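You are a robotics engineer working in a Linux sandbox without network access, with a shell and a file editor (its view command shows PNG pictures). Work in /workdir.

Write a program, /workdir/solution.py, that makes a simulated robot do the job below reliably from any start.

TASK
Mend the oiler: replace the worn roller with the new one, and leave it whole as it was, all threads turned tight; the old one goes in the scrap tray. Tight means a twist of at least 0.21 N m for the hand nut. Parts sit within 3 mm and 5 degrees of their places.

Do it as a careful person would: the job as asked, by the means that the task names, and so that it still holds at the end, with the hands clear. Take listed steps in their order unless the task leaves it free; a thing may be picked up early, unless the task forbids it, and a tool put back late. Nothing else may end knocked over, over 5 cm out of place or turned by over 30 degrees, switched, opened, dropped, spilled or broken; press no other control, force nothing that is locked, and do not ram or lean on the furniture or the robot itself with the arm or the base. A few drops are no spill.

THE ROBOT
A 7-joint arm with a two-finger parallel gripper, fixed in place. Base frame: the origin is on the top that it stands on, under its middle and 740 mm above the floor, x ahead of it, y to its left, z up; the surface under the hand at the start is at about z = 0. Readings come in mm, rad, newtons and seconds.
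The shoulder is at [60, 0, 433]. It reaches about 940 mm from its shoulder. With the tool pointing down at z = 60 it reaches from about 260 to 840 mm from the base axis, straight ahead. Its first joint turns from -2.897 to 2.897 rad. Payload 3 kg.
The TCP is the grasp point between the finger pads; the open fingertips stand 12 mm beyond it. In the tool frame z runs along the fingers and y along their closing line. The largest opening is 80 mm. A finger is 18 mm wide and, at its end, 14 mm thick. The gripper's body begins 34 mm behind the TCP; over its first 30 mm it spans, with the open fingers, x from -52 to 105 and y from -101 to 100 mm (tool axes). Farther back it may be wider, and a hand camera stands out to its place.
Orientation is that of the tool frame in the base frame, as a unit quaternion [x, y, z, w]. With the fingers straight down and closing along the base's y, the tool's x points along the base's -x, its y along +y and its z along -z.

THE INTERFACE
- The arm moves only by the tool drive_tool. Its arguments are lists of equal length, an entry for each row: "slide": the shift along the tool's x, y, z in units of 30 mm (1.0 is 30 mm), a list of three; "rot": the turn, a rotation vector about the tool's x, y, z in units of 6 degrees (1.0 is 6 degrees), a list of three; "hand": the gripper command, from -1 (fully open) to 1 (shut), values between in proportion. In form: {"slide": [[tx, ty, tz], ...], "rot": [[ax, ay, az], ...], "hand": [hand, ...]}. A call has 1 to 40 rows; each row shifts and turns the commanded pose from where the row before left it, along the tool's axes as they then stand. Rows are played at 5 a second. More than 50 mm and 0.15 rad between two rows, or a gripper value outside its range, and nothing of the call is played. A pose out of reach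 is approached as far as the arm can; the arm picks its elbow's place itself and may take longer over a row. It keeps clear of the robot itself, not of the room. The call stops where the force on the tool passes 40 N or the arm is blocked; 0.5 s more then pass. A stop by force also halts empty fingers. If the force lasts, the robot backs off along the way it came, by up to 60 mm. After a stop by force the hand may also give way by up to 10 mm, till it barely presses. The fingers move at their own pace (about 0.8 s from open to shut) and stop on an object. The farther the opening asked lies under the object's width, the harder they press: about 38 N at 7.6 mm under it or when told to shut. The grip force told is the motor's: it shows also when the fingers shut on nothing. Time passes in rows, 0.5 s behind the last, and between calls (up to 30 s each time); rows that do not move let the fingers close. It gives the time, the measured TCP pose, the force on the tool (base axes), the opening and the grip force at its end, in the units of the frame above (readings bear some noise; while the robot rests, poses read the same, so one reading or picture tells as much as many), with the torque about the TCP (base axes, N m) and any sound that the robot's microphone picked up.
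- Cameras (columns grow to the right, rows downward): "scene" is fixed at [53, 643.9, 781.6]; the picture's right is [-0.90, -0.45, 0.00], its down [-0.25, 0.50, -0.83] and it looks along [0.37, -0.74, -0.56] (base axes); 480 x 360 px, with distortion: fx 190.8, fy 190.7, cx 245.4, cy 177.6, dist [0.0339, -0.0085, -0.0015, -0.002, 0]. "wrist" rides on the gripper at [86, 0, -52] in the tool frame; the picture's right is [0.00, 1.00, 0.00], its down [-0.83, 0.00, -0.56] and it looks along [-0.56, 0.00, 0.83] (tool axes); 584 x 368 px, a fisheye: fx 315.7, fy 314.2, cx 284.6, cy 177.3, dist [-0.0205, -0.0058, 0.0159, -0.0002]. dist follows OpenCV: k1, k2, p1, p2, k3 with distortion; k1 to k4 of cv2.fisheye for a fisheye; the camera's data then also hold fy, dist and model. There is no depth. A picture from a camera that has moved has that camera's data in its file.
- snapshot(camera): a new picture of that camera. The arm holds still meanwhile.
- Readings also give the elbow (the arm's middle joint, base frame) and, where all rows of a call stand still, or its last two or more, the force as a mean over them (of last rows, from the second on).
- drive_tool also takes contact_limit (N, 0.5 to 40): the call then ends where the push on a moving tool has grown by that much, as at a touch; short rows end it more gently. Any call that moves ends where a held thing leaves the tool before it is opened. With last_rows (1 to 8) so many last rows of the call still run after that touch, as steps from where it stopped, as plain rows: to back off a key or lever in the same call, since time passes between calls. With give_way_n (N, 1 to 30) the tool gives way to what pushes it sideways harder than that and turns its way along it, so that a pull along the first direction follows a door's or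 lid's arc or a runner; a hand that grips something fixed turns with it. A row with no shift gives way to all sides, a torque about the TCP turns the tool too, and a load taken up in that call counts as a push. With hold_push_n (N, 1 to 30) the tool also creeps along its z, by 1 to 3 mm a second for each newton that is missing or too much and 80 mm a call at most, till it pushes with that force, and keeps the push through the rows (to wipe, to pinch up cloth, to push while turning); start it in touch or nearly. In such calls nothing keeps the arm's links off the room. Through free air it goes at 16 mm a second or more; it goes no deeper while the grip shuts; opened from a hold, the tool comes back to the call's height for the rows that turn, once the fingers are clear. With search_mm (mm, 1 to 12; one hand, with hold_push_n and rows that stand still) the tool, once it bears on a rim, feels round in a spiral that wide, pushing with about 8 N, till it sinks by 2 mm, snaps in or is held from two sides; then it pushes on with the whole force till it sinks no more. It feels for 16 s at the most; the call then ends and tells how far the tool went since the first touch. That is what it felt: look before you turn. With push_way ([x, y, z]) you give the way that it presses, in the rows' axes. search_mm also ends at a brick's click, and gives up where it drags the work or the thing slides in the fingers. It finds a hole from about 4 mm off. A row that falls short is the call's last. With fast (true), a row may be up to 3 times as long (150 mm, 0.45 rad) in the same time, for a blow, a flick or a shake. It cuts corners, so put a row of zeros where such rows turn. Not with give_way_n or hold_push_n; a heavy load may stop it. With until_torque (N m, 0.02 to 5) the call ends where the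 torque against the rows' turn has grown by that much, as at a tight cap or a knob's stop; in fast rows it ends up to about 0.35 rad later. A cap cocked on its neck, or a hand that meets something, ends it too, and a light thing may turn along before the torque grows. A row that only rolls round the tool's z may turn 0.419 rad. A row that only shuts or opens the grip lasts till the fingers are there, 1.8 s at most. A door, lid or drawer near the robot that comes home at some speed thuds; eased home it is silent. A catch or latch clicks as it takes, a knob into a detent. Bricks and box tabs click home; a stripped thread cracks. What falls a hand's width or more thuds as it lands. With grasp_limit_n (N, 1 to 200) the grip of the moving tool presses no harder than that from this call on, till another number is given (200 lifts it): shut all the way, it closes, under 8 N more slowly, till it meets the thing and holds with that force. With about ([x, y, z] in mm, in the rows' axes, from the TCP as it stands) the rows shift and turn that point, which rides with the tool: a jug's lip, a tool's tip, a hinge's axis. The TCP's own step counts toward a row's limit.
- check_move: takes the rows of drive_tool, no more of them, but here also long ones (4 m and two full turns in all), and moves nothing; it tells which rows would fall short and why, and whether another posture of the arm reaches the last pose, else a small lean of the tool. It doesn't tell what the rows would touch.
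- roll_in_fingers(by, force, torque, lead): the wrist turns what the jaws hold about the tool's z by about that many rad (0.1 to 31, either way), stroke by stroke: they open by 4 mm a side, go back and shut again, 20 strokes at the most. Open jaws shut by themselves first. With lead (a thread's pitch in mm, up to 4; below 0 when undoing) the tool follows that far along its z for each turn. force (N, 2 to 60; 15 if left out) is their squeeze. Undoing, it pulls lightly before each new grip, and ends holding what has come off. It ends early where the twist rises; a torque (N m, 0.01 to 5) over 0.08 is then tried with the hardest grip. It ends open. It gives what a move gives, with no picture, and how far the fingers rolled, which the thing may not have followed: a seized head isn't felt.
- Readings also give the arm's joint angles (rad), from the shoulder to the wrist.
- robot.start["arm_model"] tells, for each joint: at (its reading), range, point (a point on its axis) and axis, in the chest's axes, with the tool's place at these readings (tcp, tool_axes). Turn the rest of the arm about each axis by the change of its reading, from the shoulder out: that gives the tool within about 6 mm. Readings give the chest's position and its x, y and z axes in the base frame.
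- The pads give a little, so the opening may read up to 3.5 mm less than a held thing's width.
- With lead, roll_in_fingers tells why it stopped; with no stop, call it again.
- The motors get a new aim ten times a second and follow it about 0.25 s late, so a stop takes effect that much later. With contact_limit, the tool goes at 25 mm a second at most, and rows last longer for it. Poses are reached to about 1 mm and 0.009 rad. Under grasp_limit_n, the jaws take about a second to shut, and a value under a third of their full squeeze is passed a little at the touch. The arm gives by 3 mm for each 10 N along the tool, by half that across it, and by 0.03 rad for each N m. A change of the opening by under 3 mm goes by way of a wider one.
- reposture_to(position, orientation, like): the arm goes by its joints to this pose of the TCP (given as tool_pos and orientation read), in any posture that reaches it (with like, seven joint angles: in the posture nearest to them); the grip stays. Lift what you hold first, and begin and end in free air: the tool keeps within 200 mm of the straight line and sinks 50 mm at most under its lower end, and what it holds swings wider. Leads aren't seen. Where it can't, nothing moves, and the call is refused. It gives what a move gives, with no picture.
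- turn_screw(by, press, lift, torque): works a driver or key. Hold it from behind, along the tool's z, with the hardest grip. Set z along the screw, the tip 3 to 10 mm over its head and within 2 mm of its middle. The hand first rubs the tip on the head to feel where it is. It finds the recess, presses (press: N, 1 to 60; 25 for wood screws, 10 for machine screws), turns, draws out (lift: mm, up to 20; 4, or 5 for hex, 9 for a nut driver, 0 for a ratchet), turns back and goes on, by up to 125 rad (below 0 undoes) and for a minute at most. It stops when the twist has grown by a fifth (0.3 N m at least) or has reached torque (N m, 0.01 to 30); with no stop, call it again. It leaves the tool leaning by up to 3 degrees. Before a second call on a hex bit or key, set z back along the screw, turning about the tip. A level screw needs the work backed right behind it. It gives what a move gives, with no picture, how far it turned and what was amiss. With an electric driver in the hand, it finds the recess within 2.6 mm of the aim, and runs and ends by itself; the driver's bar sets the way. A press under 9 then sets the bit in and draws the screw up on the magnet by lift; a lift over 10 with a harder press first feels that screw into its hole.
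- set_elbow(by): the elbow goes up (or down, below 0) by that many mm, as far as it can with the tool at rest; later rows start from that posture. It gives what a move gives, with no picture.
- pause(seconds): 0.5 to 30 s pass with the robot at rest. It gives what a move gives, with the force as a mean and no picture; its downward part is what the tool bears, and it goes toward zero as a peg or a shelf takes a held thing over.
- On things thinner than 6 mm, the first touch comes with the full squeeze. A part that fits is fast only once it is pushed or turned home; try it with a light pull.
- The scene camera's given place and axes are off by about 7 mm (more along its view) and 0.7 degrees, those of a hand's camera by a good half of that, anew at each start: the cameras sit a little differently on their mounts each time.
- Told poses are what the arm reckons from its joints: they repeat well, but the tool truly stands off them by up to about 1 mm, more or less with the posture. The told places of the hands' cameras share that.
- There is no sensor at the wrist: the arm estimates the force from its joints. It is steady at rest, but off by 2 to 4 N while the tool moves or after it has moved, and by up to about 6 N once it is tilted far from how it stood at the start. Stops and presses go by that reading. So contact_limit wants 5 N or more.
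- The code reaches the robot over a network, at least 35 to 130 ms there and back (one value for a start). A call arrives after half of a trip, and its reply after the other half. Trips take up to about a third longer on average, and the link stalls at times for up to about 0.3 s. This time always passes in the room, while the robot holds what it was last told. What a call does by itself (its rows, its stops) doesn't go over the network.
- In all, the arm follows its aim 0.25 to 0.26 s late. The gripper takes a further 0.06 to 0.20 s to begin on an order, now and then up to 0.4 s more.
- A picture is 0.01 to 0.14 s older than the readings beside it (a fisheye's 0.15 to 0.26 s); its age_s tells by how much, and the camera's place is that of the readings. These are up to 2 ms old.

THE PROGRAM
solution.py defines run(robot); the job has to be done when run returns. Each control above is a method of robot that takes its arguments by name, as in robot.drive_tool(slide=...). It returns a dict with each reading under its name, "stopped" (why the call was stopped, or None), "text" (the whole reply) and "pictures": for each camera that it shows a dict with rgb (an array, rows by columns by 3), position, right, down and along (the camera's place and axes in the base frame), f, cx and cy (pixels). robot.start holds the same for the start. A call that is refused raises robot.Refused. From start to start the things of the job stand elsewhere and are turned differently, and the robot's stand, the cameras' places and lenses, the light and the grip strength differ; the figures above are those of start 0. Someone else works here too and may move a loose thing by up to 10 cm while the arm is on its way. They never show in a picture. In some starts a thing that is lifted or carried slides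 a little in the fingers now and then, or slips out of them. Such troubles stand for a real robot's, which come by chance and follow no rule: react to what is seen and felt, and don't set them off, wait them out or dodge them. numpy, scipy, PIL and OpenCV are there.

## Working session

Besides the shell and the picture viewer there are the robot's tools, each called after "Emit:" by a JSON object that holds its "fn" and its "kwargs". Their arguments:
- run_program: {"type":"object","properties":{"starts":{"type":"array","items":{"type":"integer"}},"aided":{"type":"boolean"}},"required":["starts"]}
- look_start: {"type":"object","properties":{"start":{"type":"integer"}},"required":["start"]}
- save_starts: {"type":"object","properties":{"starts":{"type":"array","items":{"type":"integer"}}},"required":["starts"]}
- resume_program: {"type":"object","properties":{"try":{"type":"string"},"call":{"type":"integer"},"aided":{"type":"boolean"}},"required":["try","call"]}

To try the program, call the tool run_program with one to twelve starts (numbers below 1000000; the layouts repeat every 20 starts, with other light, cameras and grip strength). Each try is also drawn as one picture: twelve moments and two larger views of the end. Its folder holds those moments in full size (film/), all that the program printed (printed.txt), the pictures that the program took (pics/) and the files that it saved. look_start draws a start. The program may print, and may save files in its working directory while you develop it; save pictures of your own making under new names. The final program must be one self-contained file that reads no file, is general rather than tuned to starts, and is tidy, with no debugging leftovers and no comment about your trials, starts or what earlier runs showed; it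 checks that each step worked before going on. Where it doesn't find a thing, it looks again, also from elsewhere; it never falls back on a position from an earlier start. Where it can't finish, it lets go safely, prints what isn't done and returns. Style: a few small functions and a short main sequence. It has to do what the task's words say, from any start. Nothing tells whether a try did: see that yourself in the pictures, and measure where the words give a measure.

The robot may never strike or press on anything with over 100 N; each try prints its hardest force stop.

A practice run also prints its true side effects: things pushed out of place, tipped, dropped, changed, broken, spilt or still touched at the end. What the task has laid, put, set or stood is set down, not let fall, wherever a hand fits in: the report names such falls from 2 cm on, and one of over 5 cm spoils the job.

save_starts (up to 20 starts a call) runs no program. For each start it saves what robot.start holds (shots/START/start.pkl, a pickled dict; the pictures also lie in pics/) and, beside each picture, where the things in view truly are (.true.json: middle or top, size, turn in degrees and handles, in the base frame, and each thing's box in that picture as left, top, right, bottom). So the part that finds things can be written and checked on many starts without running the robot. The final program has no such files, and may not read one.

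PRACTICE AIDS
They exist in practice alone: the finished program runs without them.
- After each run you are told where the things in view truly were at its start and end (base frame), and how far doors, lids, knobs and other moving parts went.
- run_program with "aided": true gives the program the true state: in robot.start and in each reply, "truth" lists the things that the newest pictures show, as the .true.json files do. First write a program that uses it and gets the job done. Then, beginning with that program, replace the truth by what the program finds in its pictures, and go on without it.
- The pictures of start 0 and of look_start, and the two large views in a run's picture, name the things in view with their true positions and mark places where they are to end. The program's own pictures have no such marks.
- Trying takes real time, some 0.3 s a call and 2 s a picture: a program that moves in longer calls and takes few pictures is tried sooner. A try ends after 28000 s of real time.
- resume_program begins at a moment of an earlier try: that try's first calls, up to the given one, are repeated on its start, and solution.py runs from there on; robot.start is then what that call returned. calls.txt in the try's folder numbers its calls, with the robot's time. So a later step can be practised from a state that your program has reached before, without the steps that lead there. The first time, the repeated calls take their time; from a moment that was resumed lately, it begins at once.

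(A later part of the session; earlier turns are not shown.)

```bash
cd /workdir && ls && wc -l src/*.py && cat mk.sh && cat src/a_base.py
```

```text
dev
m2.py
mk.sh
pics
runs
shots
solution.py
solution_032.bak
src
src_012
src_016
src_021
src_023
src_024
src_026
src_029
src_031
start0
tab.py
  180 src/a_base.py
  180 src/b_view.py
  138 src/c_arm.py
  356 src/d_site.py
  494 src/e_job.py
 1348 total
#!/bin/sh
cd /workdir; cat src/*.py $1 > solution.py; python3 -m pyflakes solution.py 2>/dev/null; python3 -c "import ast;ast.parse(open('solution.py').read())"; wc -l solution.py
"""Mend the strip oiler: swap its worn roller for the new one and build it up again.

Lengths are in mm and angles in degrees, unless a name says otherwise. A pose is a 4 x 4 matrix.
"""
from collections import namedtuple
from contextlib import suppress
from functools import cached_property
from itertools import chain, combinations, product

import cv2
import numpy as np
from numpy.linalg import inv, norm
from scipy.ndimage import maximum_filter1d
from scipy.optimize import least_squares
from scipy.spatial.transform import Rotation


class Mishap(Exception):
    """A step did not work."""


# ---------------------------------------------------------------- geometry

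def pose(x=0, y=0, z=0, yaw=0, pitch=0, roll=0):
    T = np.eye(4)
    T[:3, :3] = Rotation.from_euler("ZYX", [yaw, pitch, roll], degrees=True).as_matrix()
    T[:3, 3] = x, y, z
    return T


def nudge(step):
    """The pose (or poses) for a shift and a rotation vector, six numbers in all."""
    T = np.tile(np.eye(4), step.shape[:-1] + (1, 1))
    T[..., :3, :3] = Rotation.from_rotvec(np.radians(step[..., 3:])).as_matrix()
    T[..., :3, 3] = step[..., :3]
    return T


def step_between(A, B):
    """The shift and rotation vector that lead from pose A to pose B, in the axes of A."""
    D = inv(A) @ B
    return np.r_[D[:3, 3], np.degrees(Rotation.from_matrix(D[:3, :3]).as_rotvec())]


def raised(T, height):
    return pose(z=height) @ T


def apply(T, points):
    return points @ T[..., :3, :3].swapaxes(-1, -2) + T[..., None, :3, 3]


def bearing(vector):
    return np.degrees(np.arctan2(vector[1], vector[0]))


def footing(T):
    """The level pose on the bench under a thing, however it has tumbled."""
    return pose(*T[:2, 3], yaw=bearing(T[:, 0]) if abs(T[2, 0]) < 0.9 else bearing(T[:, 1]) - 90)


def tilt(T):
    return np.degrees(np.arccos(np.clip(T[2, 2], -1, 1)))


def withdrawn(T, height):
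    """A hand pose drawn up by a height, in the plane between its fingers."""
    way = AXES[2] - T[2, 1] * T[:3, 1]
    return pose(*height * way / way[2]) @ T


def hand_pose(x=0, y=0, z=0, heading=0, lean=0, roll=0):
    """Fingers down, the camera behind them as seen along the heading; a lean lifts the camera."""
    return pose(x, y, z, heading) @ pose(roll=roll) @ pose(pitch=180 + lean)


# ---------------------------------------------------------------- shapes

AXES = np.eye(3)
Solid = namedtuple("Solid", "centre half axis")


def box(xs, ys, zs, axis=None):
    """A box; with an axis, the cylinder that fills it. One number stands for a centred width."""
    spans = np.array([(-s / 2, s / 2) if np.isscalar(s) else sorted(s) for s in (xs, ys, zs)])
    return Solid(spans.mean(1), np.diff(spans)[:, 0] / 2, axis)


def shifted(shape, by):
    return [solid._replace(centre=solid.centre + by) for solid in shape]


def cloud(shape, spacing):
    """Points that fill a shape."""
    points = []
    for centre, half, axis in shape:
        ticks = [np.linspace(-1, 1, int(np.ceil(2 * h / spacing)) + 1) for h in half]
        unit = np.stack(np.meshgrid(*ticks), -1).reshape(-1, 3)
        if axis is not None:
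            across = np.arange(3) != axis
            unit[:, across] /= np.maximum(1, norm(unit[:, across], axis=1, keepdims=True))
        points.append(centre + unit * half)
    return np.vstack(points)


def contour(solid, eye, spacing):
    """Points on a solid's edges and on its outline as seen from the eye, with their tangents."""
    centre, half, k = solid

    def line(middle, k):
        ticks = np.linspace(-1, 1, max(3, int(2 * half[k] / spacing)) + 2)[1:-1, None]
        return np.c_[middle + ticks * half[k] * AXES[k], np.tile(AXES[k], (len(ticks), 1))]

    def spoke(angle):
        return np.outer(np.cos(angle), AXES[k - 2]) + np.outer(np.sin(angle), AXES[k - 1])

    if k is None:
        return np.vstack([line(centre + half * (a * AXES[k - 1] + b * AXES[k - 2]), k)
                          for k, a, b in product(range(3), (-1, 1), (-1, 1))])
    radius, to_eye = half[k - 1], (eye - centre)[[k - 2, k - 1]]
    angles = np.linspace(0, 2 * np.pi, max(16, int(7 * radius / spacing)), endpoint=False)
    pieces = [np.c_[centre + end * half * AXES[k] + radius * spoke(angles), spoke(angles + np.pi / 2)]
              for end in (-1, 1)]
    if norm(to_eye) > radius:
        sides = np.radians(bearing(to_eye)) + np.arccos(radius / norm(to_eye)) * np.array([-1, 1])
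        pieces += [line(middle, k) for middle in centre + radius * spoke(sides)]
    return np.vstack(pieces)


def hidden(points, eye, solid):
    """Which points the solid hides from the eye."""
    centre, half, k = solid
    normals, depths = np.vstack([AXES, -AXES]), np.r_[half, half]
    if k is not None:
        angles = np.arange(32) * np.pi / 16
        facets = np.outer(np.cos(angles), AXES[k - 2]) + np.outer(np.sin(angles), AXES[k - 1])
        normals, depths = np.vstack([normals, facets]), np.r_[depths, np.full(32, half[k - 1])]
    rate = (eye - points) @ normals.T
    crossing = (depths - 0.25 - (points - centre) @ normals.T) / np.where(rate == 0, 1e-9, rate)
    return np.where(rate < 0, crossing, 0).max(1) < np.where(rate >= 0, crossing, 1).min(1)


def outline(shape, in_camera, around=()):
    """The edge points of a shape that the camera sees past the solids around it, and their tangents."""
    eye = inv(in_camera)[:3, 3]
    edges = np.vstack([contour(solid, eye, max(1, norm(eye - solid.centre) / 70)) for solid in shape])
    for solid in [*shape, *around]:
        edges = edges[~hidden(edges[:, :3], eye, solid)]
    return edges[:, :3], edges[:, 3:]


SIDES = (-1, 1)
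FRAME = ([box(235.6, 83.3, (0, 9))]
         + [box((70.5 * s, 89.8 * s), 51.2, (9, 101)) for s in SIDES]
         + [box((56 * s, 70.5 * s), (15 * t, 25.6 * t), (9, 101)) for s in SIDES for t in SIDES]
         + [box((76.6 * s, 83.4 * s), 6.8, (101, 126), 2) for s in SIDES])
ROLLER = [box(104.6, 39.4, 39.4, 0)] + [box((57.8 * s, 69.8 * s), 25.1, 43.4) for s in SIDES]
BAR = ([box(183.8, 44, (-35.4, -23.2)), box(29.4, 29.4, (-12, 10.4), 2), box(31.6, 31.6, (10.4, 12.4), 2)]
       + [box((75.4 * s, 84.6 * s), 9.2, (-23.22, -23.2), 2) for s in SIDES])
NUT = [box(26.3, 26.3, (-5.4, 4.6), 2), box(16, 16, (-10.5, -5.4), 2), box(8.7, 8.7, (4.58, 4.6), 2)]
TRAY = ([box(190, 120, (0, 4))] + [box(190, (57 * s, 60 * s), (4, 35)) for s in SIDES]
        + [box((92 * s, 95 * s), 120, (4, 35)) for s in SIDES])
PALM = [box(44, 202, (-34, -50)), box(64, 206, (-50, -105)), box((-53, 0), 44, (-43, -80)),
        box((25, 90), 30, (-65, -95))]
CAMERA, CAMERA_SEAT = [box(44, 42, (-28, 0))], pose(86, 0, -52, pitch=-34)
WRIST, FOREARM = [box(130, 130, (-105, -330), 2)], [box(136, (-65, 135), 136, 1)]


def hand_cloud(gap, spacing):
    return np.vstack([cloud(PALM + fingers(gap), spacing), apply(CAMERA_SEAT, cloud(CAMERA, spacing))])


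def within(shape, points):
    """Whether any of the points lies inside a shape made of boxes."""
    return any((abs(points - centre) < half).all(1).any() for centre, half, _ in shape)


def fingers(gap):
    return [box(width, (s * (gap / 2 + inner), s * (gap / 2 + outer)), span) for s in SIDES
            for width, inner, outer, span in ((21, -1, 16, (-10, 13)), (24, 4, 29, (-45, -8)))]
```

```bash
cd /workdir && cat src/c_arm.py
```

```text
# ---------------------------------------------------------------- moving

SHOULDER = np.array([60, 0, 0])
SHOULDER_HEIGHT, WRIST_BEHIND, WRIST_ASIDE = 433, 207, 88
FOLDED, CRAMPED, STRETCHED = 180, 215, 708


def wrist(T):
    """Where the wrist's joint lies for a hand pose: behind the hand and aside, toward the shoulder."""
    way = inv(T)[:3] @ np.r_[SHOULDER[:2], SHOULDER_HEIGHT, 1]
    return T @ pose(z=-WRIST_BEHIND, yaw=bearing(way)) @ pose(WRIST_ASIDE)


def stretch(T):
    return norm(wrist(T)[:3, 3] - SHOULDER - [0, 0, SHOULDER_HEIGHT])


def within_reach(T, nearest=FOLDED):
    """The pose, drawn in or out if it lies too far from the robot or too near."""
    outward = pose(yaw=bearing(T[:3, 3] - SHOULDER))[:2, 0]
    for _ in range(300):
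        distance = stretch(T)
        if nearest <= distance <= STRETCHED:
            break
        T = pose(*outward * np.sign(nearest - distance)) @ T
    return T


def polar(T):
    """Radius, azimuth, height and wrist twist of a hand pose, and what is left of its turn."""
    x, y, z = T[:3, 3] - SHOULDER
    azimuth, heading = bearing((x, y)), bearing(T[:3, 1]) - 90
    twist = (azimuth - heading + 225) % 360 - 225
    return np.array([np.hypot(x, y), azimuth, z, twist]), pose(yaw=-heading) @ pose(*-T[:3, 3]) @ T


def path(A, B, step, turn=8):
    """Poses from A to B that go round the robot and keep the wrist within its range."""
    (a, slant_a), (b, slant_b) = polar(A), polar(B)
    change, swing = b - a, step_between(slant_a, slant_b)
    length = norm([change[0], np.radians(change[1]) * max(a[0], b[0]), change[2]])
    count = int(np.ceil(max(1, length / step, (abs(change[1] - change[3]) + norm(swing)) / turn)))
    poses = []
    for share in np.linspace(0, 1, count + 1)[1:]:
        radius, azimuth, z, twist = a + share * change
        poses.append(pose(*SHOULDER, azimuth) @ pose(radius, 0, z, -twist) @ slant_a @ nudge(share * swing))
    nearest = max(FOLDED, min(CRAMPED, stretch(A), stretch(B)) - 3)
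    return [within_reach(T, nearest) for T in poses]


class Arm:
    """The arm and gripper: aim is the commanded pose, tool the measured one."""

    def __init__(self, robot):
        self.robot, self.opening = robot, 80
        self.note(robot.start)
        self.aim = self.tool

    def note(self, reply):
        self.reply, self.gap = reply, reply["finger_gap"]
        self.tool = pose(*reply["tool_pos"])
        self.tool[:3, :3] = Rotation.from_quat(reply["orientation"]).as_matrix()

    def rows(self, poses):
        """Rows through the poses, rounded as finely as the arm takes them, and the pose where they end."""
        aim, steps = self.aim, np.zeros((len(poses), 6))
        for step, T in zip(steps, poses):
            exact = step_between(aim, T)
            step[:] = np.r_[exact[:3].round(1), np.degrees(np.radians(exact[3:]).round(3))]
            aim = aim @ nudge(step)
        return {"slide": (steps[:, :3] / 30).tolist(), "rot": (steps[:, 3:] / 6).tolist(),
                "hand": [1 - self.opening / 40] * len(poses)}, aim

    def play(self, poses, **options):
        """Go through the poses; tell whether the arm got to the last one."""
        for first in range(0, len(poses), 40):
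            rows, aim = self.rows(poses[first:first + 40])
            try:
                self.note(self.robot.drive_tool(**rows, **options))
            except self.robot.Refused as refusal:
                raise Mishap(f"a move was refused ({refusal})") from None
            self.aim = aim
            if self.reply["stopped"] or "out of reach" in self.reply["text"] or "search_mm" in options:
                self.aim = self.tool
                return False
        return True

    def go(self, *goals, step=45):
        """Move through free air."""
        self.aim = self.aim @ nudge(step_between(self.aim, self.tool) / 2)
        poses = [self.aim]
        for goal in goals:
            poses += path(poses[-1], within_reach(goal), step)
        if not self.play(poses[1:] + poses[-1:]):
            raise Mishap("the arm was stopped on its way")

    def feel(self, goal, limit, step=5):
        """Go to a pose, or straight up by a height, minding contact; tell whether the way was free."""
        goal = raised(self.aim, goal) if np.isscalar(goal) else goal
        far = [T for T in path(self.aim, goal, step, 1) if norm((T - goal)[:3, 3]) > 7]
        return self.play(far + path([self.aim, *far][-1], goal, min(step, 2), 1), contact_limit=limit)

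    def grip(self, opening):
        self.opening = min(80, opening)
        self.play([self.aim])

    def roll_left(self, way):
        """How far the wrist can still roll one way: clockwise from above is 1."""
        twist, joint = polar(self.aim)[0][3], np.degrees(self.reply["joint angles"][6])
        return min(90 - joint, 105 - twist) if way > 0 else max(-180 - joint, -195 - twist)

    def spin(self, angle, lead=0):
        """Roll about the fingers, clockwise from above, advancing by a thread's lead."""
        shares = np.linspace(0, 1, int(abs(angle) / 23) + 2)[1:]
        if not self.play([self.aim @ pose(z=lead * share * angle / 360, yaw=share * angle) for share in shares]):
            raise Mishap("the wrist was stopped in a turn")

    def unwind(self):
        """Work near the base can swing the elbow round or take a joint to its end; undo that high in the air."""
        joints = np.array(self.reply["joint angles"])
        if abs(joints[2]) > 1.5 or abs(joints[:, None] - self.robot.start["arm_model"]["range"]).min() < 0.15:
            self.play(path(self.aim, raised(self.aim, 420 - self.aim[2, 3]), 40))
            azimuth = polar(self.aim)[0][1]
            above = pose(*SHOULDER, azimuth) @ hand_pose(430, 0, 420)
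            with suppress(self.robot.Refused):
                self.note(self.robot.reposture_to(position=above[:3, 3].tolist(),
                                                  orientation=Rotation.from_matrix(above[:3, :3]).as_quat().tolist(),
                                                  like=[np.radians(azimuth), 0, 0, 2, 0, 1.1, 0]))
                self.aim = self.tool

    def can_reach(self, goal):
        if not -205 < polar(goal)[0][3] < 115 or not FOLDED + 3 < stretch(goal) < STRETCHED - 3:
            return False
        above = within_reach(raised(goal, max(0, 200 - goal[2, 3])))
        rows, _ = self.rows(path(self.aim, above, 100, 25) + path(above, goal, 100))
        return "would fall short" not in self.robot.check_move(**rows)
```

```bash
cd /workdir && cat src/e_job.py
```

```text
# ---------------------------------------------------------------- where things can go

def seat_for(site, name, in_hand):
    """A part's seat, turned so that the arm reaches it; None if the hand would not fit in."""
    kind, around = KINDS[name], apply(site.oiler, cloud(site.assembly(without=name)[1:], 3))
    if abs(in_hand[1, 2]) > 0.14 or in_hand[2, 2] > -0.7:
        return None
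    for seat in (site.seat(name) @ pose(yaw=turn) for turn in kind.turns):
        points = apply(in_hand @ inv(seat), around)
        if not (within(PALM + fingers(kind.width + 20), points) or within(CAMERA, apply(inv(CAMERA_SEAT), points))):
            if site.arm.can_reach(seat @ inv(in_hand)):
                return seat
    return None


def lowered(name, in_hand):
    """The hand's pose, seen from a place on the bench, that puts a thing there as upright as the bench allows."""
    kind = KINDS[name]
    if kind.shape is ROLLER and in_hand[2, 2] > 0:
        in_hand = in_hand @ pose(roll=180)
    grip = inv(in_hand)
    heading, roll, lean = Rotation.from_matrix(grip[:3, :3] * [-1, 1, -1]).as_euler("ZXY", degrees=True)
    pivot, hand = pose(x=grip[0, 3] if kind.shape is ROLLER else 0), hand_cloud(kind.width + 8, 60)
    hand[:, 2] = np.minimum(hand[:, 2], 8)
    for share in np.linspace(1, 0, 100):
        tool = hand_pose(heading=heading, lean=share * lean, roll=share * roll)
        tool = pivot @ pose(*-(tool @ in_hand @ pivot)[:3, 3]) @ tool
        if apply(tool, hand)[:, 2].min() > -rest(name) - 3:
            break
    return tool


def place_in_tray(site, name, in_hand):
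    """A place in the scrap tray that the arm reaches, as near its middle as may be; or None."""
    if abs(in_hand[1, 2]) > 0.3:
        return None
    places = (site.loose["scrap tray"] @ pose(x, y, 4 + rest(name), turn)
              for x, y in [(0, 0), (10, 0), (-10, 0), *product((16, -16), (9, -9))] for turn in (0, 180))
    return next((place for place in places if site.can_reach(place @ lowered(name, in_hand))), None)


def drawbacks(site, name, places, grip, tumbled):
    """How unhandy places are: far from the hand, hard to reach, near an edge, or hemmed in.

    Nuts are kept well out, so that the heavy parts are not carried over them.
    """
    def lack(amount, wanted):
        return np.maximum(0, wanted - amount)

    def away(T):
        return norm(spots - T[:2, 3], axis=1)

    spots, wrists = places[:, :2, 3], (places @ grip @ pose(z=-WRIST_BEHIND))[:, :2, 3]
    cost = away(site.arm.aim) + 3 * lack(100, abs(norm(spots, axis=1) - 520))
    cost += 1.5 * lack(site.distance_to(site.relief == LEVELS[0], spots), 260)
    cost += 6 * lack(site.distance_to(site.heights(5) > 0, spots), 160 if tumbled else 60)
    cost += 6 * lack(norm(wrists - site.oiler[:2, 3], axis=1), 320 if tumbled else 0)
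    cost += 3 * lack(away(site.oiler), 270 if name in NUTS else 0)
    return cost + sum(2 * lack(away(T), 180 if other == "new roller" else 140) for other, T in site.loose.items()
                      if name not in NUTS or other not in NUTS)


def place_on_bench(site, name, in_hand):
    """The handiest free place where the thing can be taken up again; or None."""
    kind, grip = KINDS[name], lowered(name, in_hand)
    hand = np.vstack([hand_cloud(kind.width + 20, 25), cloud(WRIST, 45)])
    points = np.vstack([cloud(kind.shape, 12) + [0, 0, 2], apply(grip, hand), apply(kind.grips[0], hand)])
    points[:, 2] = points[:, 2].clip(-rest(name) - 3)
    steps = range(-400, 401, 20)
    grid = np.array(list(product(steps, steps, [rest(name)], [0], [0], (0, 90, -90, 180))))
    places = site.oiler @ nudge(grid)
    cost = drawbacks(site, name, places, grip, tilt(grip @ in_hand) > 5 or tilt(grip) < 148) + abs(grid[:, 5]) / 2
    for margin, nearest in ((20, 350), (10, 350), (5, 290)):
        free = (site.headroom(places, points, margin) > 0) & (norm(places[:, :2, 3], axis=1) > nearest)
        for place in places[free][np.argsort(cost[free])[:200]]:
            if site.can_reach(place @ grip) and site.can_reach(place @ kind.grips[0]):
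                return place
    return None


# ---------------------------------------------------------------- taking and putting down

CARRY = 45


def opening_for(name, tool):
    """How wide to open around a thing; a hand that leans sideways has less room over the bench."""
    return KINDS[name].width + 20 - 25 * abs(tool[2, 1])


def grips_with_room(site, name, margin):
    """The thing's pose and the hand's for each grip that has room; for a tumbled thing, the most righting first."""
    def awkwardness(option):
        in_hand = inv(option[1]) @ option[0]
        return held_by_end(in_hand), tilt(lowered(name, in_hand) @ in_hand) // 4

    kind, place, lowest = KINDS[name], site.loose[name], min(rest(name), 21)
    options = [(T, raised(footing(T), max(lowest, T[2, 3] + T[2, 0] * grip[0, 3])) @ grip)
               for grip, T in product(kind.grips, [place @ pose(yaw=turn) for turn in kind.turns])]
    hand = np.vstack([site.hand_points(kind.width + 20), cloud(fingers(kind.width), 8)])
    room = site.headroom([[goal, withdrawn(goal, 70)] for _, goal in options], hand, margin, without=name).min(1)
    options = [option for option, spare in zip(options, room) if spare > 0]
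    return sorted(options, key=awkwardness) if tilt(place) > 15 else options


def choose_grip(site, name, destination, margin):
    """A thing's pose and the hand's on it, if possible such that it can go on to its destination; or None."""
    kind = KINDS[name]
    site.arm.unwind()
    if name in site.seated:
        places = (site.seat(name) @ pose(yaw=turn) for turn in kind.turns)
        return next(((T, T @ kind.grips[0]) for T in places if site.arm.can_reach(T @ kind.grips[0])), None)
    options = grips_with_room(site, name, margin)
    upright = options[:40] if tilt(site.loose[name]) < 15 else []
    suited = ((T, tool) for T, tool in upright if destination(site, name, inv(tool) @ T) is not None)
    return next((option for option in chain(suited, options) if site.can_reach(option[1])), None)


def find_grip(site, name, destination):
    """Choose a grip. Where there seems to be no room, map the place better, and allow that the map overstates."""
    choice = choose_grip(site, name, destination, 5)
    if choice is None and name in site.loose:
        point = site.loose[name][:3, 3]
        site.carve([site.look_at(point, 400, [turn], (-5, 10, LEAN)) for turn in range(170, -110, -45)])
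        site.search(name)
        choice = next(filter(None, (choose_grip(site, name, destination, margin) for margin in (5, -5, -15))), None)
    if choice is None:
        raise Mishap("the hand cannot get at it")
    return choice


def displacement(site, name, place):
    """Check in a fresh picture that a loose thing still lies there; return the small move that corrects its place."""
    found, support = locate_lying(site.look(), name, place)
    if support < 0.55 or norm(step_between(footing(place), footing(found))) > 14:
        raise Mishap(f"the {name} is not where it was")
    return footing(found) @ inv(footing(place))


def release(site, height):
    arm = site.arm
    arm.grip(opening_for(site.held, arm.aim))
    site.held = None
    if not arm.feel(withdrawn(arm.aim, height), 15):
        raise Mishap("the hand did not come clear")


def lift(site, name, in_hand, height):
    """Shut the fingers on a thing, lift it, and see how it lies in them."""
    arm, start = site.arm, site.arm.aim
    arm.grip(0)
    if not -4 < arm.gap - KINDS[name].width < (11 if norm(in_hand[:3, 3]) > 38 else 2):
        raise Mishap("the fingers did not close on it alone")
    site.held, site.in_hand = name, in_hand
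    if not arm.feel(height, 35) and site.holds():
        arm.feel(start, 10)
        release(site, height)
        raise Mishap("it did not come free")
    site.loose.pop(name, None)
    site.seated = [other for other in site.seated if other != name]
    site.look()


def take(site, name, destination):
    arm, entry = site.arm, KINDS[name].entry
    place, goal = find_grip(site, name, destination)
    on_oiler = site.on_oiler(name)
    hover = entry + 15 if on_oiler else 70
    site.travel(withdrawn(goal, hover))
    arm.grip(opening_for(name, goal))
    if not on_oiler:
        place, goal = displacement(site, name, place) @ np.array([place, goal])
    arm.go(withdrawn(goal, hover - 5))
    if not arm.feel(goal, 10):
        site.barred.append(goal)
        raise Mishap("the hand met something on its way down")
    lift(site, name, inv(arm.tool) @ place, entry + 6 if on_oiler else CARRY)


def set_down(site, place):
    """Lower the held thing from above a place until it rests there, and let go."""
    arm, name = site.arm, site.held
    goal = place @ lowered(name, site.in_hand)
    arm.go(raised(goal, arm.aim[2, 3] - goal[2, 3] - 5), step=15)
    arm.feel(raised(goal, -1.5), 8)
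    if not site.holds():
        raise Mishap("it slipped out of the fingers")
    if arm.tool[2, 3] > goal[2, 3] + 10:
        site.barred.append(goal)
        raise Mishap("something lies in the way")
    site.loose[name] = place
    release(site, 30)


def park(site):
    place = place_on_bench(site, site.held, site.in_hand)
    if place is None:
        raise Mishap("there is no free place on the bench")
    site.travel(raised(place @ lowered(site.held, site.in_hand), CARRY))
    site.look()
    set_down(site, place)


def fetch(site, name, destination):
    """Get a thing into the hand in a way that suits its destination, and return that place."""
    for _ in range(7):
        if not site.held:
            take(site, name, destination)
        place = destination(site, name, site.in_hand) if site.gauged else None
        if place is not None:
            return place
        park(site)
        site.search(name)
    raise Mishap("no grip was found that suits")


# ---------------------------------------------------------------- fitting parts

TRIAL_SHIFTS = [(0, 0), (0, 0), (0.9, 0), (-0.9, 0), (0, 0.9), (0, -0.9)]
PITCH, THREAD, TIGHT = 1.25, 7.5, 0.38


def height_over(site, seat):
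    """How high the held part still is over its seat, at its highest end."""
    points = cloud(KINDS[site.held].shape, 50)
    return (apply(inv(seat) @ site.arm.tool @ site.in_hand, points) - points)[:, 2].max()


def line_up(site, seat):
    """Bring the held part over its seat, and judge both from the same picture."""
    site.travel(raised(seat @ inv(site.in_hand), KINDS[site.held].entry + 14))
    oiler, support = locate(site.look(), site.assembly(), site.oiler, (0.7, 0.7, 0.4, 0.05, 0.05, 0.15))
    if not site.gauged or seat_for(site, site.held, site.in_hand) is None:
        raise Mishap("it no longer lies right in the fingers")
    step = step_between(site.oiler, oiler) * [1, 1, 0, 0, 0, 1]
    return site.oiler @ nudge(step) @ inv(site.oiler) @ seat if support > 0.5 and norm(step) < 2.5 else seat


def hang_in(site, rim):
    """Dip one end of a roller into its slot, feel along for the end wall, and lower the other end."""
    arm, corner = site.arm, pose(-69.7, 0, -21)
    rim, grip = rim @ corner, inv(site.in_hand @ corner)
    arm.go(rim @ pose(2.5, 0, 6, pitch=-4.5) @ grip, step=5)
    if arm.feel(-11, 8, step=2):
        arm.feel(rim @ pose(-4, 0, -5, pitch=-4.5) @ grip, 5, step=0.5)
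        wall = step_between(rim, arm.tool @ inv(grip))[0]
        if arm.feel(rim @ pose(wall + 0.4, 0, -5) @ grip, 10, step=2):
            arm.feel(-6, 10, step=2)


def slip_on(site, tip):
    """Lower the bar or a nut over the studs; a nut that bears on the tip is felt round till it sinks."""
    arm, is_nut = site.arm, KINDS[site.held].shape is NUT
    arm.go(raised(tip, 5) @ inv(site.in_hand), step=5)
    arm.feel(-12 if is_nut else -13, 8, step=2)
    if is_nut and height_over(site, tip) > -3:
        arm.play([arm.aim] * 2, hold_push_n=8, search_mm=3.5, push_way=(-arm.tool[2, :3]).tolist())


def enter(site, seat):
    """Start the held part into its slots or over its studs."""
    kind = KINDS[site.held]
    for shift in TRIAL_SHIFTS:
        start = hang_in if kind.shape is ROLLER else slip_on
        start(site, line_up(site, seat) @ pose(*shift, kind.entry))
        in_hand = site.in_hand
        site.look()
        height, site.in_hand = height_over(site, seat), in_hand
        if site.gauged and height < kind.entry - (2.5 if kind.shape is NUT else 3.5):
            return
        if not site.arm.feel(22, 25):
            break
    raise Mishap("it would not go in")


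def off_seat(site, name):
    """Look at a part in the oiler from the side; return its shift and turn from its seat, or None if not there."""
    kind, others = KINDS[name], site.assembly(without=name)
    view = site.look_across(site.seat(name)[:3, 3], 190, (-10, 5, LEAN))
    seat = locate(view, others, site.oiler, (0.7, 0.7, 0.7, 0.05, 0.05, 0.15))[0] @ kind.seat
    spread = (0.4, 0.4, 4, 1, 1, 0.01) if kind.shape is NUT else (1, 1, 4, 1, 1.5, 1)
    found, support = locate(view, kind.shape, seat, spread, shifted(others, -kind.seat[:3, 3]))
    return step_between(seat, found) if support > 0.5 else None


def is_seated(site, name):
    error = off_seat(site, name)
    return error is not None and norm(error[:3]) < 3.5 and norm(error[3:]) < 4


def fit(site, name):
    """Put a roller or the bar in its seat."""
    if name not in site.seated:
        seat = fetch(site, name, seat_for)
        enter(site, seat)
        bottom = (seat @ inv(site.in_hand))[2, 3]
        site.arm.feel(bottom - 2 - site.arm.aim[2, 3], 10)
        if site.arm.tool[2, 3] > bottom + 6 or not site.holds():
            raise Mishap("it stuck on the way down")
        site.seated.append(name)
        release(site, KINDS[name].entry + 10)
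    if not is_seated(site, name):
        take(site, name, seat_for)
        raise Mishap("it did not sit right")


# ---------------------------------------------------------------- the nuts

def straddle(site, name):
    """Put the open fingers round a nut on its stud, with the wrist in the middle of its range."""
    arm, kind = site.arm, KINDS[name]
    centre = raised(site.seat(name), site.slack[name])[:3, 3]
    goal = pose(*centre, bearing(centre - SHOULDER) + 45) @ kind.grips[0]
    arm.unwind()
    site.travel(raised(goal, 30))
    arm.grip(kind.width + 12)
    arm.go(raised(goal, 22))
    if not arm.feel(goal, 10):
        raise Mishap("the hand met something on its way down")


def stroke(site, name, way, squeeze):
    """Wind the wrist back with open fingers, grip a nut and turn it: on if way is 1, off if it is -1."""
    arm, width = site.arm, KINDS[name].width
    arm.grip(width + 12)
    arm.spin(arm.roll_left(-way))
    arm.grip(width - squeeze)
    if abs(arm.gap - width) > 4:
        raise Mishap("the fingers did not close on it")
    angle = min(arm.roll_left(way), (site.slack[name] - 0.3) * 360 / PITCH) if way > 0 else arm.roll_left(way)
    arm.spin(angle, PITCH if way > 0 or site.slack[name] < THREAD else 0)
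    site.slack[name] = min(site.slack[name] - angle * PITCH / 360, THREAD + 0.5)


def comes_up(arm):
    """Give the gripped nut two light pulls; tell whether it follows."""
    start = arm.aim
    arm.grip(0)
    for _ in range(2):
        if arm.feel(4, 8, step=1):
            return True
        arm.go(start)
    return False


def unscrew(site, name):
    straddle(site, name)
    for _ in range(16):
        if site.slack[name] > THREAD + 0.1 and comes_up(site.arm):
            return lift(site, name, inv(KINDS[name].grips[0]), 18)
        stroke(site, name, -1, 20)
    raise Mishap("it did not come off its stud")


def stand_off(arm):
    """Let go of a nut, rise, and wind the wrist back to the middle of its range."""
    arm.grip(HAND_NUT.width + 12)
    arm.feel(30, 15)
    arm.spin(-45 - np.degrees(arm.reply["joint angles"][6]))


def tighten(site, name):
    """Roll a nut on until the wrist feels it come tight, then nip it up with the hardest grip.

    Only a rise of the twist can be felt, so a nut that showed none is eased off before the next try.
    """
    arm, site.slack[name] = site.arm, 0.5
    for _ in range(6):
        straddle(site, name)
        arm.note(arm.robot.roll_in_fingers(by=8, force=25, lead=PITCH, torque=TIGHT))
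        arm.aim, is_tight = arm.tool, "rose to the torque" in (arm.reply["stopped"] or "")
        stand_off(arm)
        straddle(site, name)
        arm.grip(0)
        arm.spin(50 if is_tight else -70)
        stand_off(arm)
        if is_tight:
            return
    raise Mishap("it did not come tight")


def screw_on(site, name):
    if name not in site.seated:
        enter(site, fetch(site, name, seat_for))
        site.seated.append(name)
        site.slack[name] = THREAD
        release(site, 20)
    straddle(site, name)
    while site.slack[name] > 0.5:
        stroke(site, name, 1, 4)
    stand_off(site.arm)
    tighten(site, name)
    if not is_seated(site, name):
        raise Mishap("it did not run down its stud")


# ---------------------------------------------------------------- the job

def lay_aside(site, name):
    if name in site.seated and name in NUTS:
        unscrew(site, name)
    elif site.on_oiler(name):
        take(site, name, place_on_bench)
    if site.held:
        park(site)


def scrap(site, name):
    if name in site.loose and within([box(190, 120, (0, 40))], apply(inv(site.loose["scrap tray"]) @ site.loose[name],
                                                                    np.zeros((1, 3)))):
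        return
    place = fetch(site, name, place_in_tray)
    site.travel(raised(place @ lowered(name, site.in_hand), CARRY))
    try:
        move = displacement(site, "scrap tray", site.loose["scrap tray"])
    except Mishap:
        site.search("scrap tray")
        raise
    site.loose["scrap tray"] = move @ site.loose["scrap tray"]
    set_down(site, move @ place)


def get_clear(site):
    arm = site.arm
    if not site.holds():
        arm.grip(arm.gap + 15)
    arm.feel(max(10, 175 - arm.tool[2, 3]), 25)


def track_down(site, name):
    """Find out whether a part is in its seat, lies somewhere on the oiler, or lies on the bench."""
    last = site.loose.get(name, site.seat(name))
    error = off_seat(site, name) if norm((last - site.seat(name))[:2, 3]) < 25 else None
    site.seated = [other for other in site.seated if other != name]
    if error is not None:
        site.loose.pop(name, None)
        site.seated.append(name)
        site.slack[name] = THREAD + 0.2 if error[2] > THREAD - 1 else max(0, error[2] - 1)
    elif norm((last - site.oiler)[:2, 3]) < 130 and last[2, 3] > 30 and (perch := site.find_perch(name)) is not None:
        site.loose[name] = perch
    else:
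        site.search(name)


def recover(site, name):
    """Get clear, and find out afresh where things are."""
    if site.held and not site.holds():
        site.held, site.loose[name] = None, site.arm.tool @ site.in_hand
    get_clear(site)
    site.arm.unwind()
    if not site.held:
        track_down(site, name)


def persist(site, step, name):
    for attempt in range(8):
        try:
            if attempt:
                recover(site, name)
            return step(site, name)
        except Mishap as trouble:
            print(f"The {name}: {trouble}.")
    raise Mishap(f"the {name} could not be dealt with")


def give_up(site):
    """Put down what the hand holds, and leave the hand up in the air."""
    with suppress(Mishap):
        if site.holds():
            park(site)
    if site.holds():
        site.arm.feel(15 - site.arm.aim[2, 3], 8)
    site.held = None
    get_clear(site)


JOB = [(lay_aside, "first nut"), (lay_aside, "second nut"), (lay_aside, "oil bar"), (lay_aside, "pressure roller"),
       (scrap, "worn roller"), (fit, "new roller"), (fit, "pressure roller"), (fit, "oil bar"),
       (screw_on, "second nut"), (screw_on, "first nut")]


def run(robot):
    site, to_do = Site(robot), list(JOB)
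    try:
        survey(site)
        while to_do:
            persist(site, *to_do[0])
            to_do.pop(0)
        print("The oiler is mended.")
    except (Mishap, robot.Refused) as trouble:
        give_up(site)
        print(f"Stopped: {trouble}. Not done:", ", ".join(f"{step.__name__} {name}" for step, name in to_do))
```

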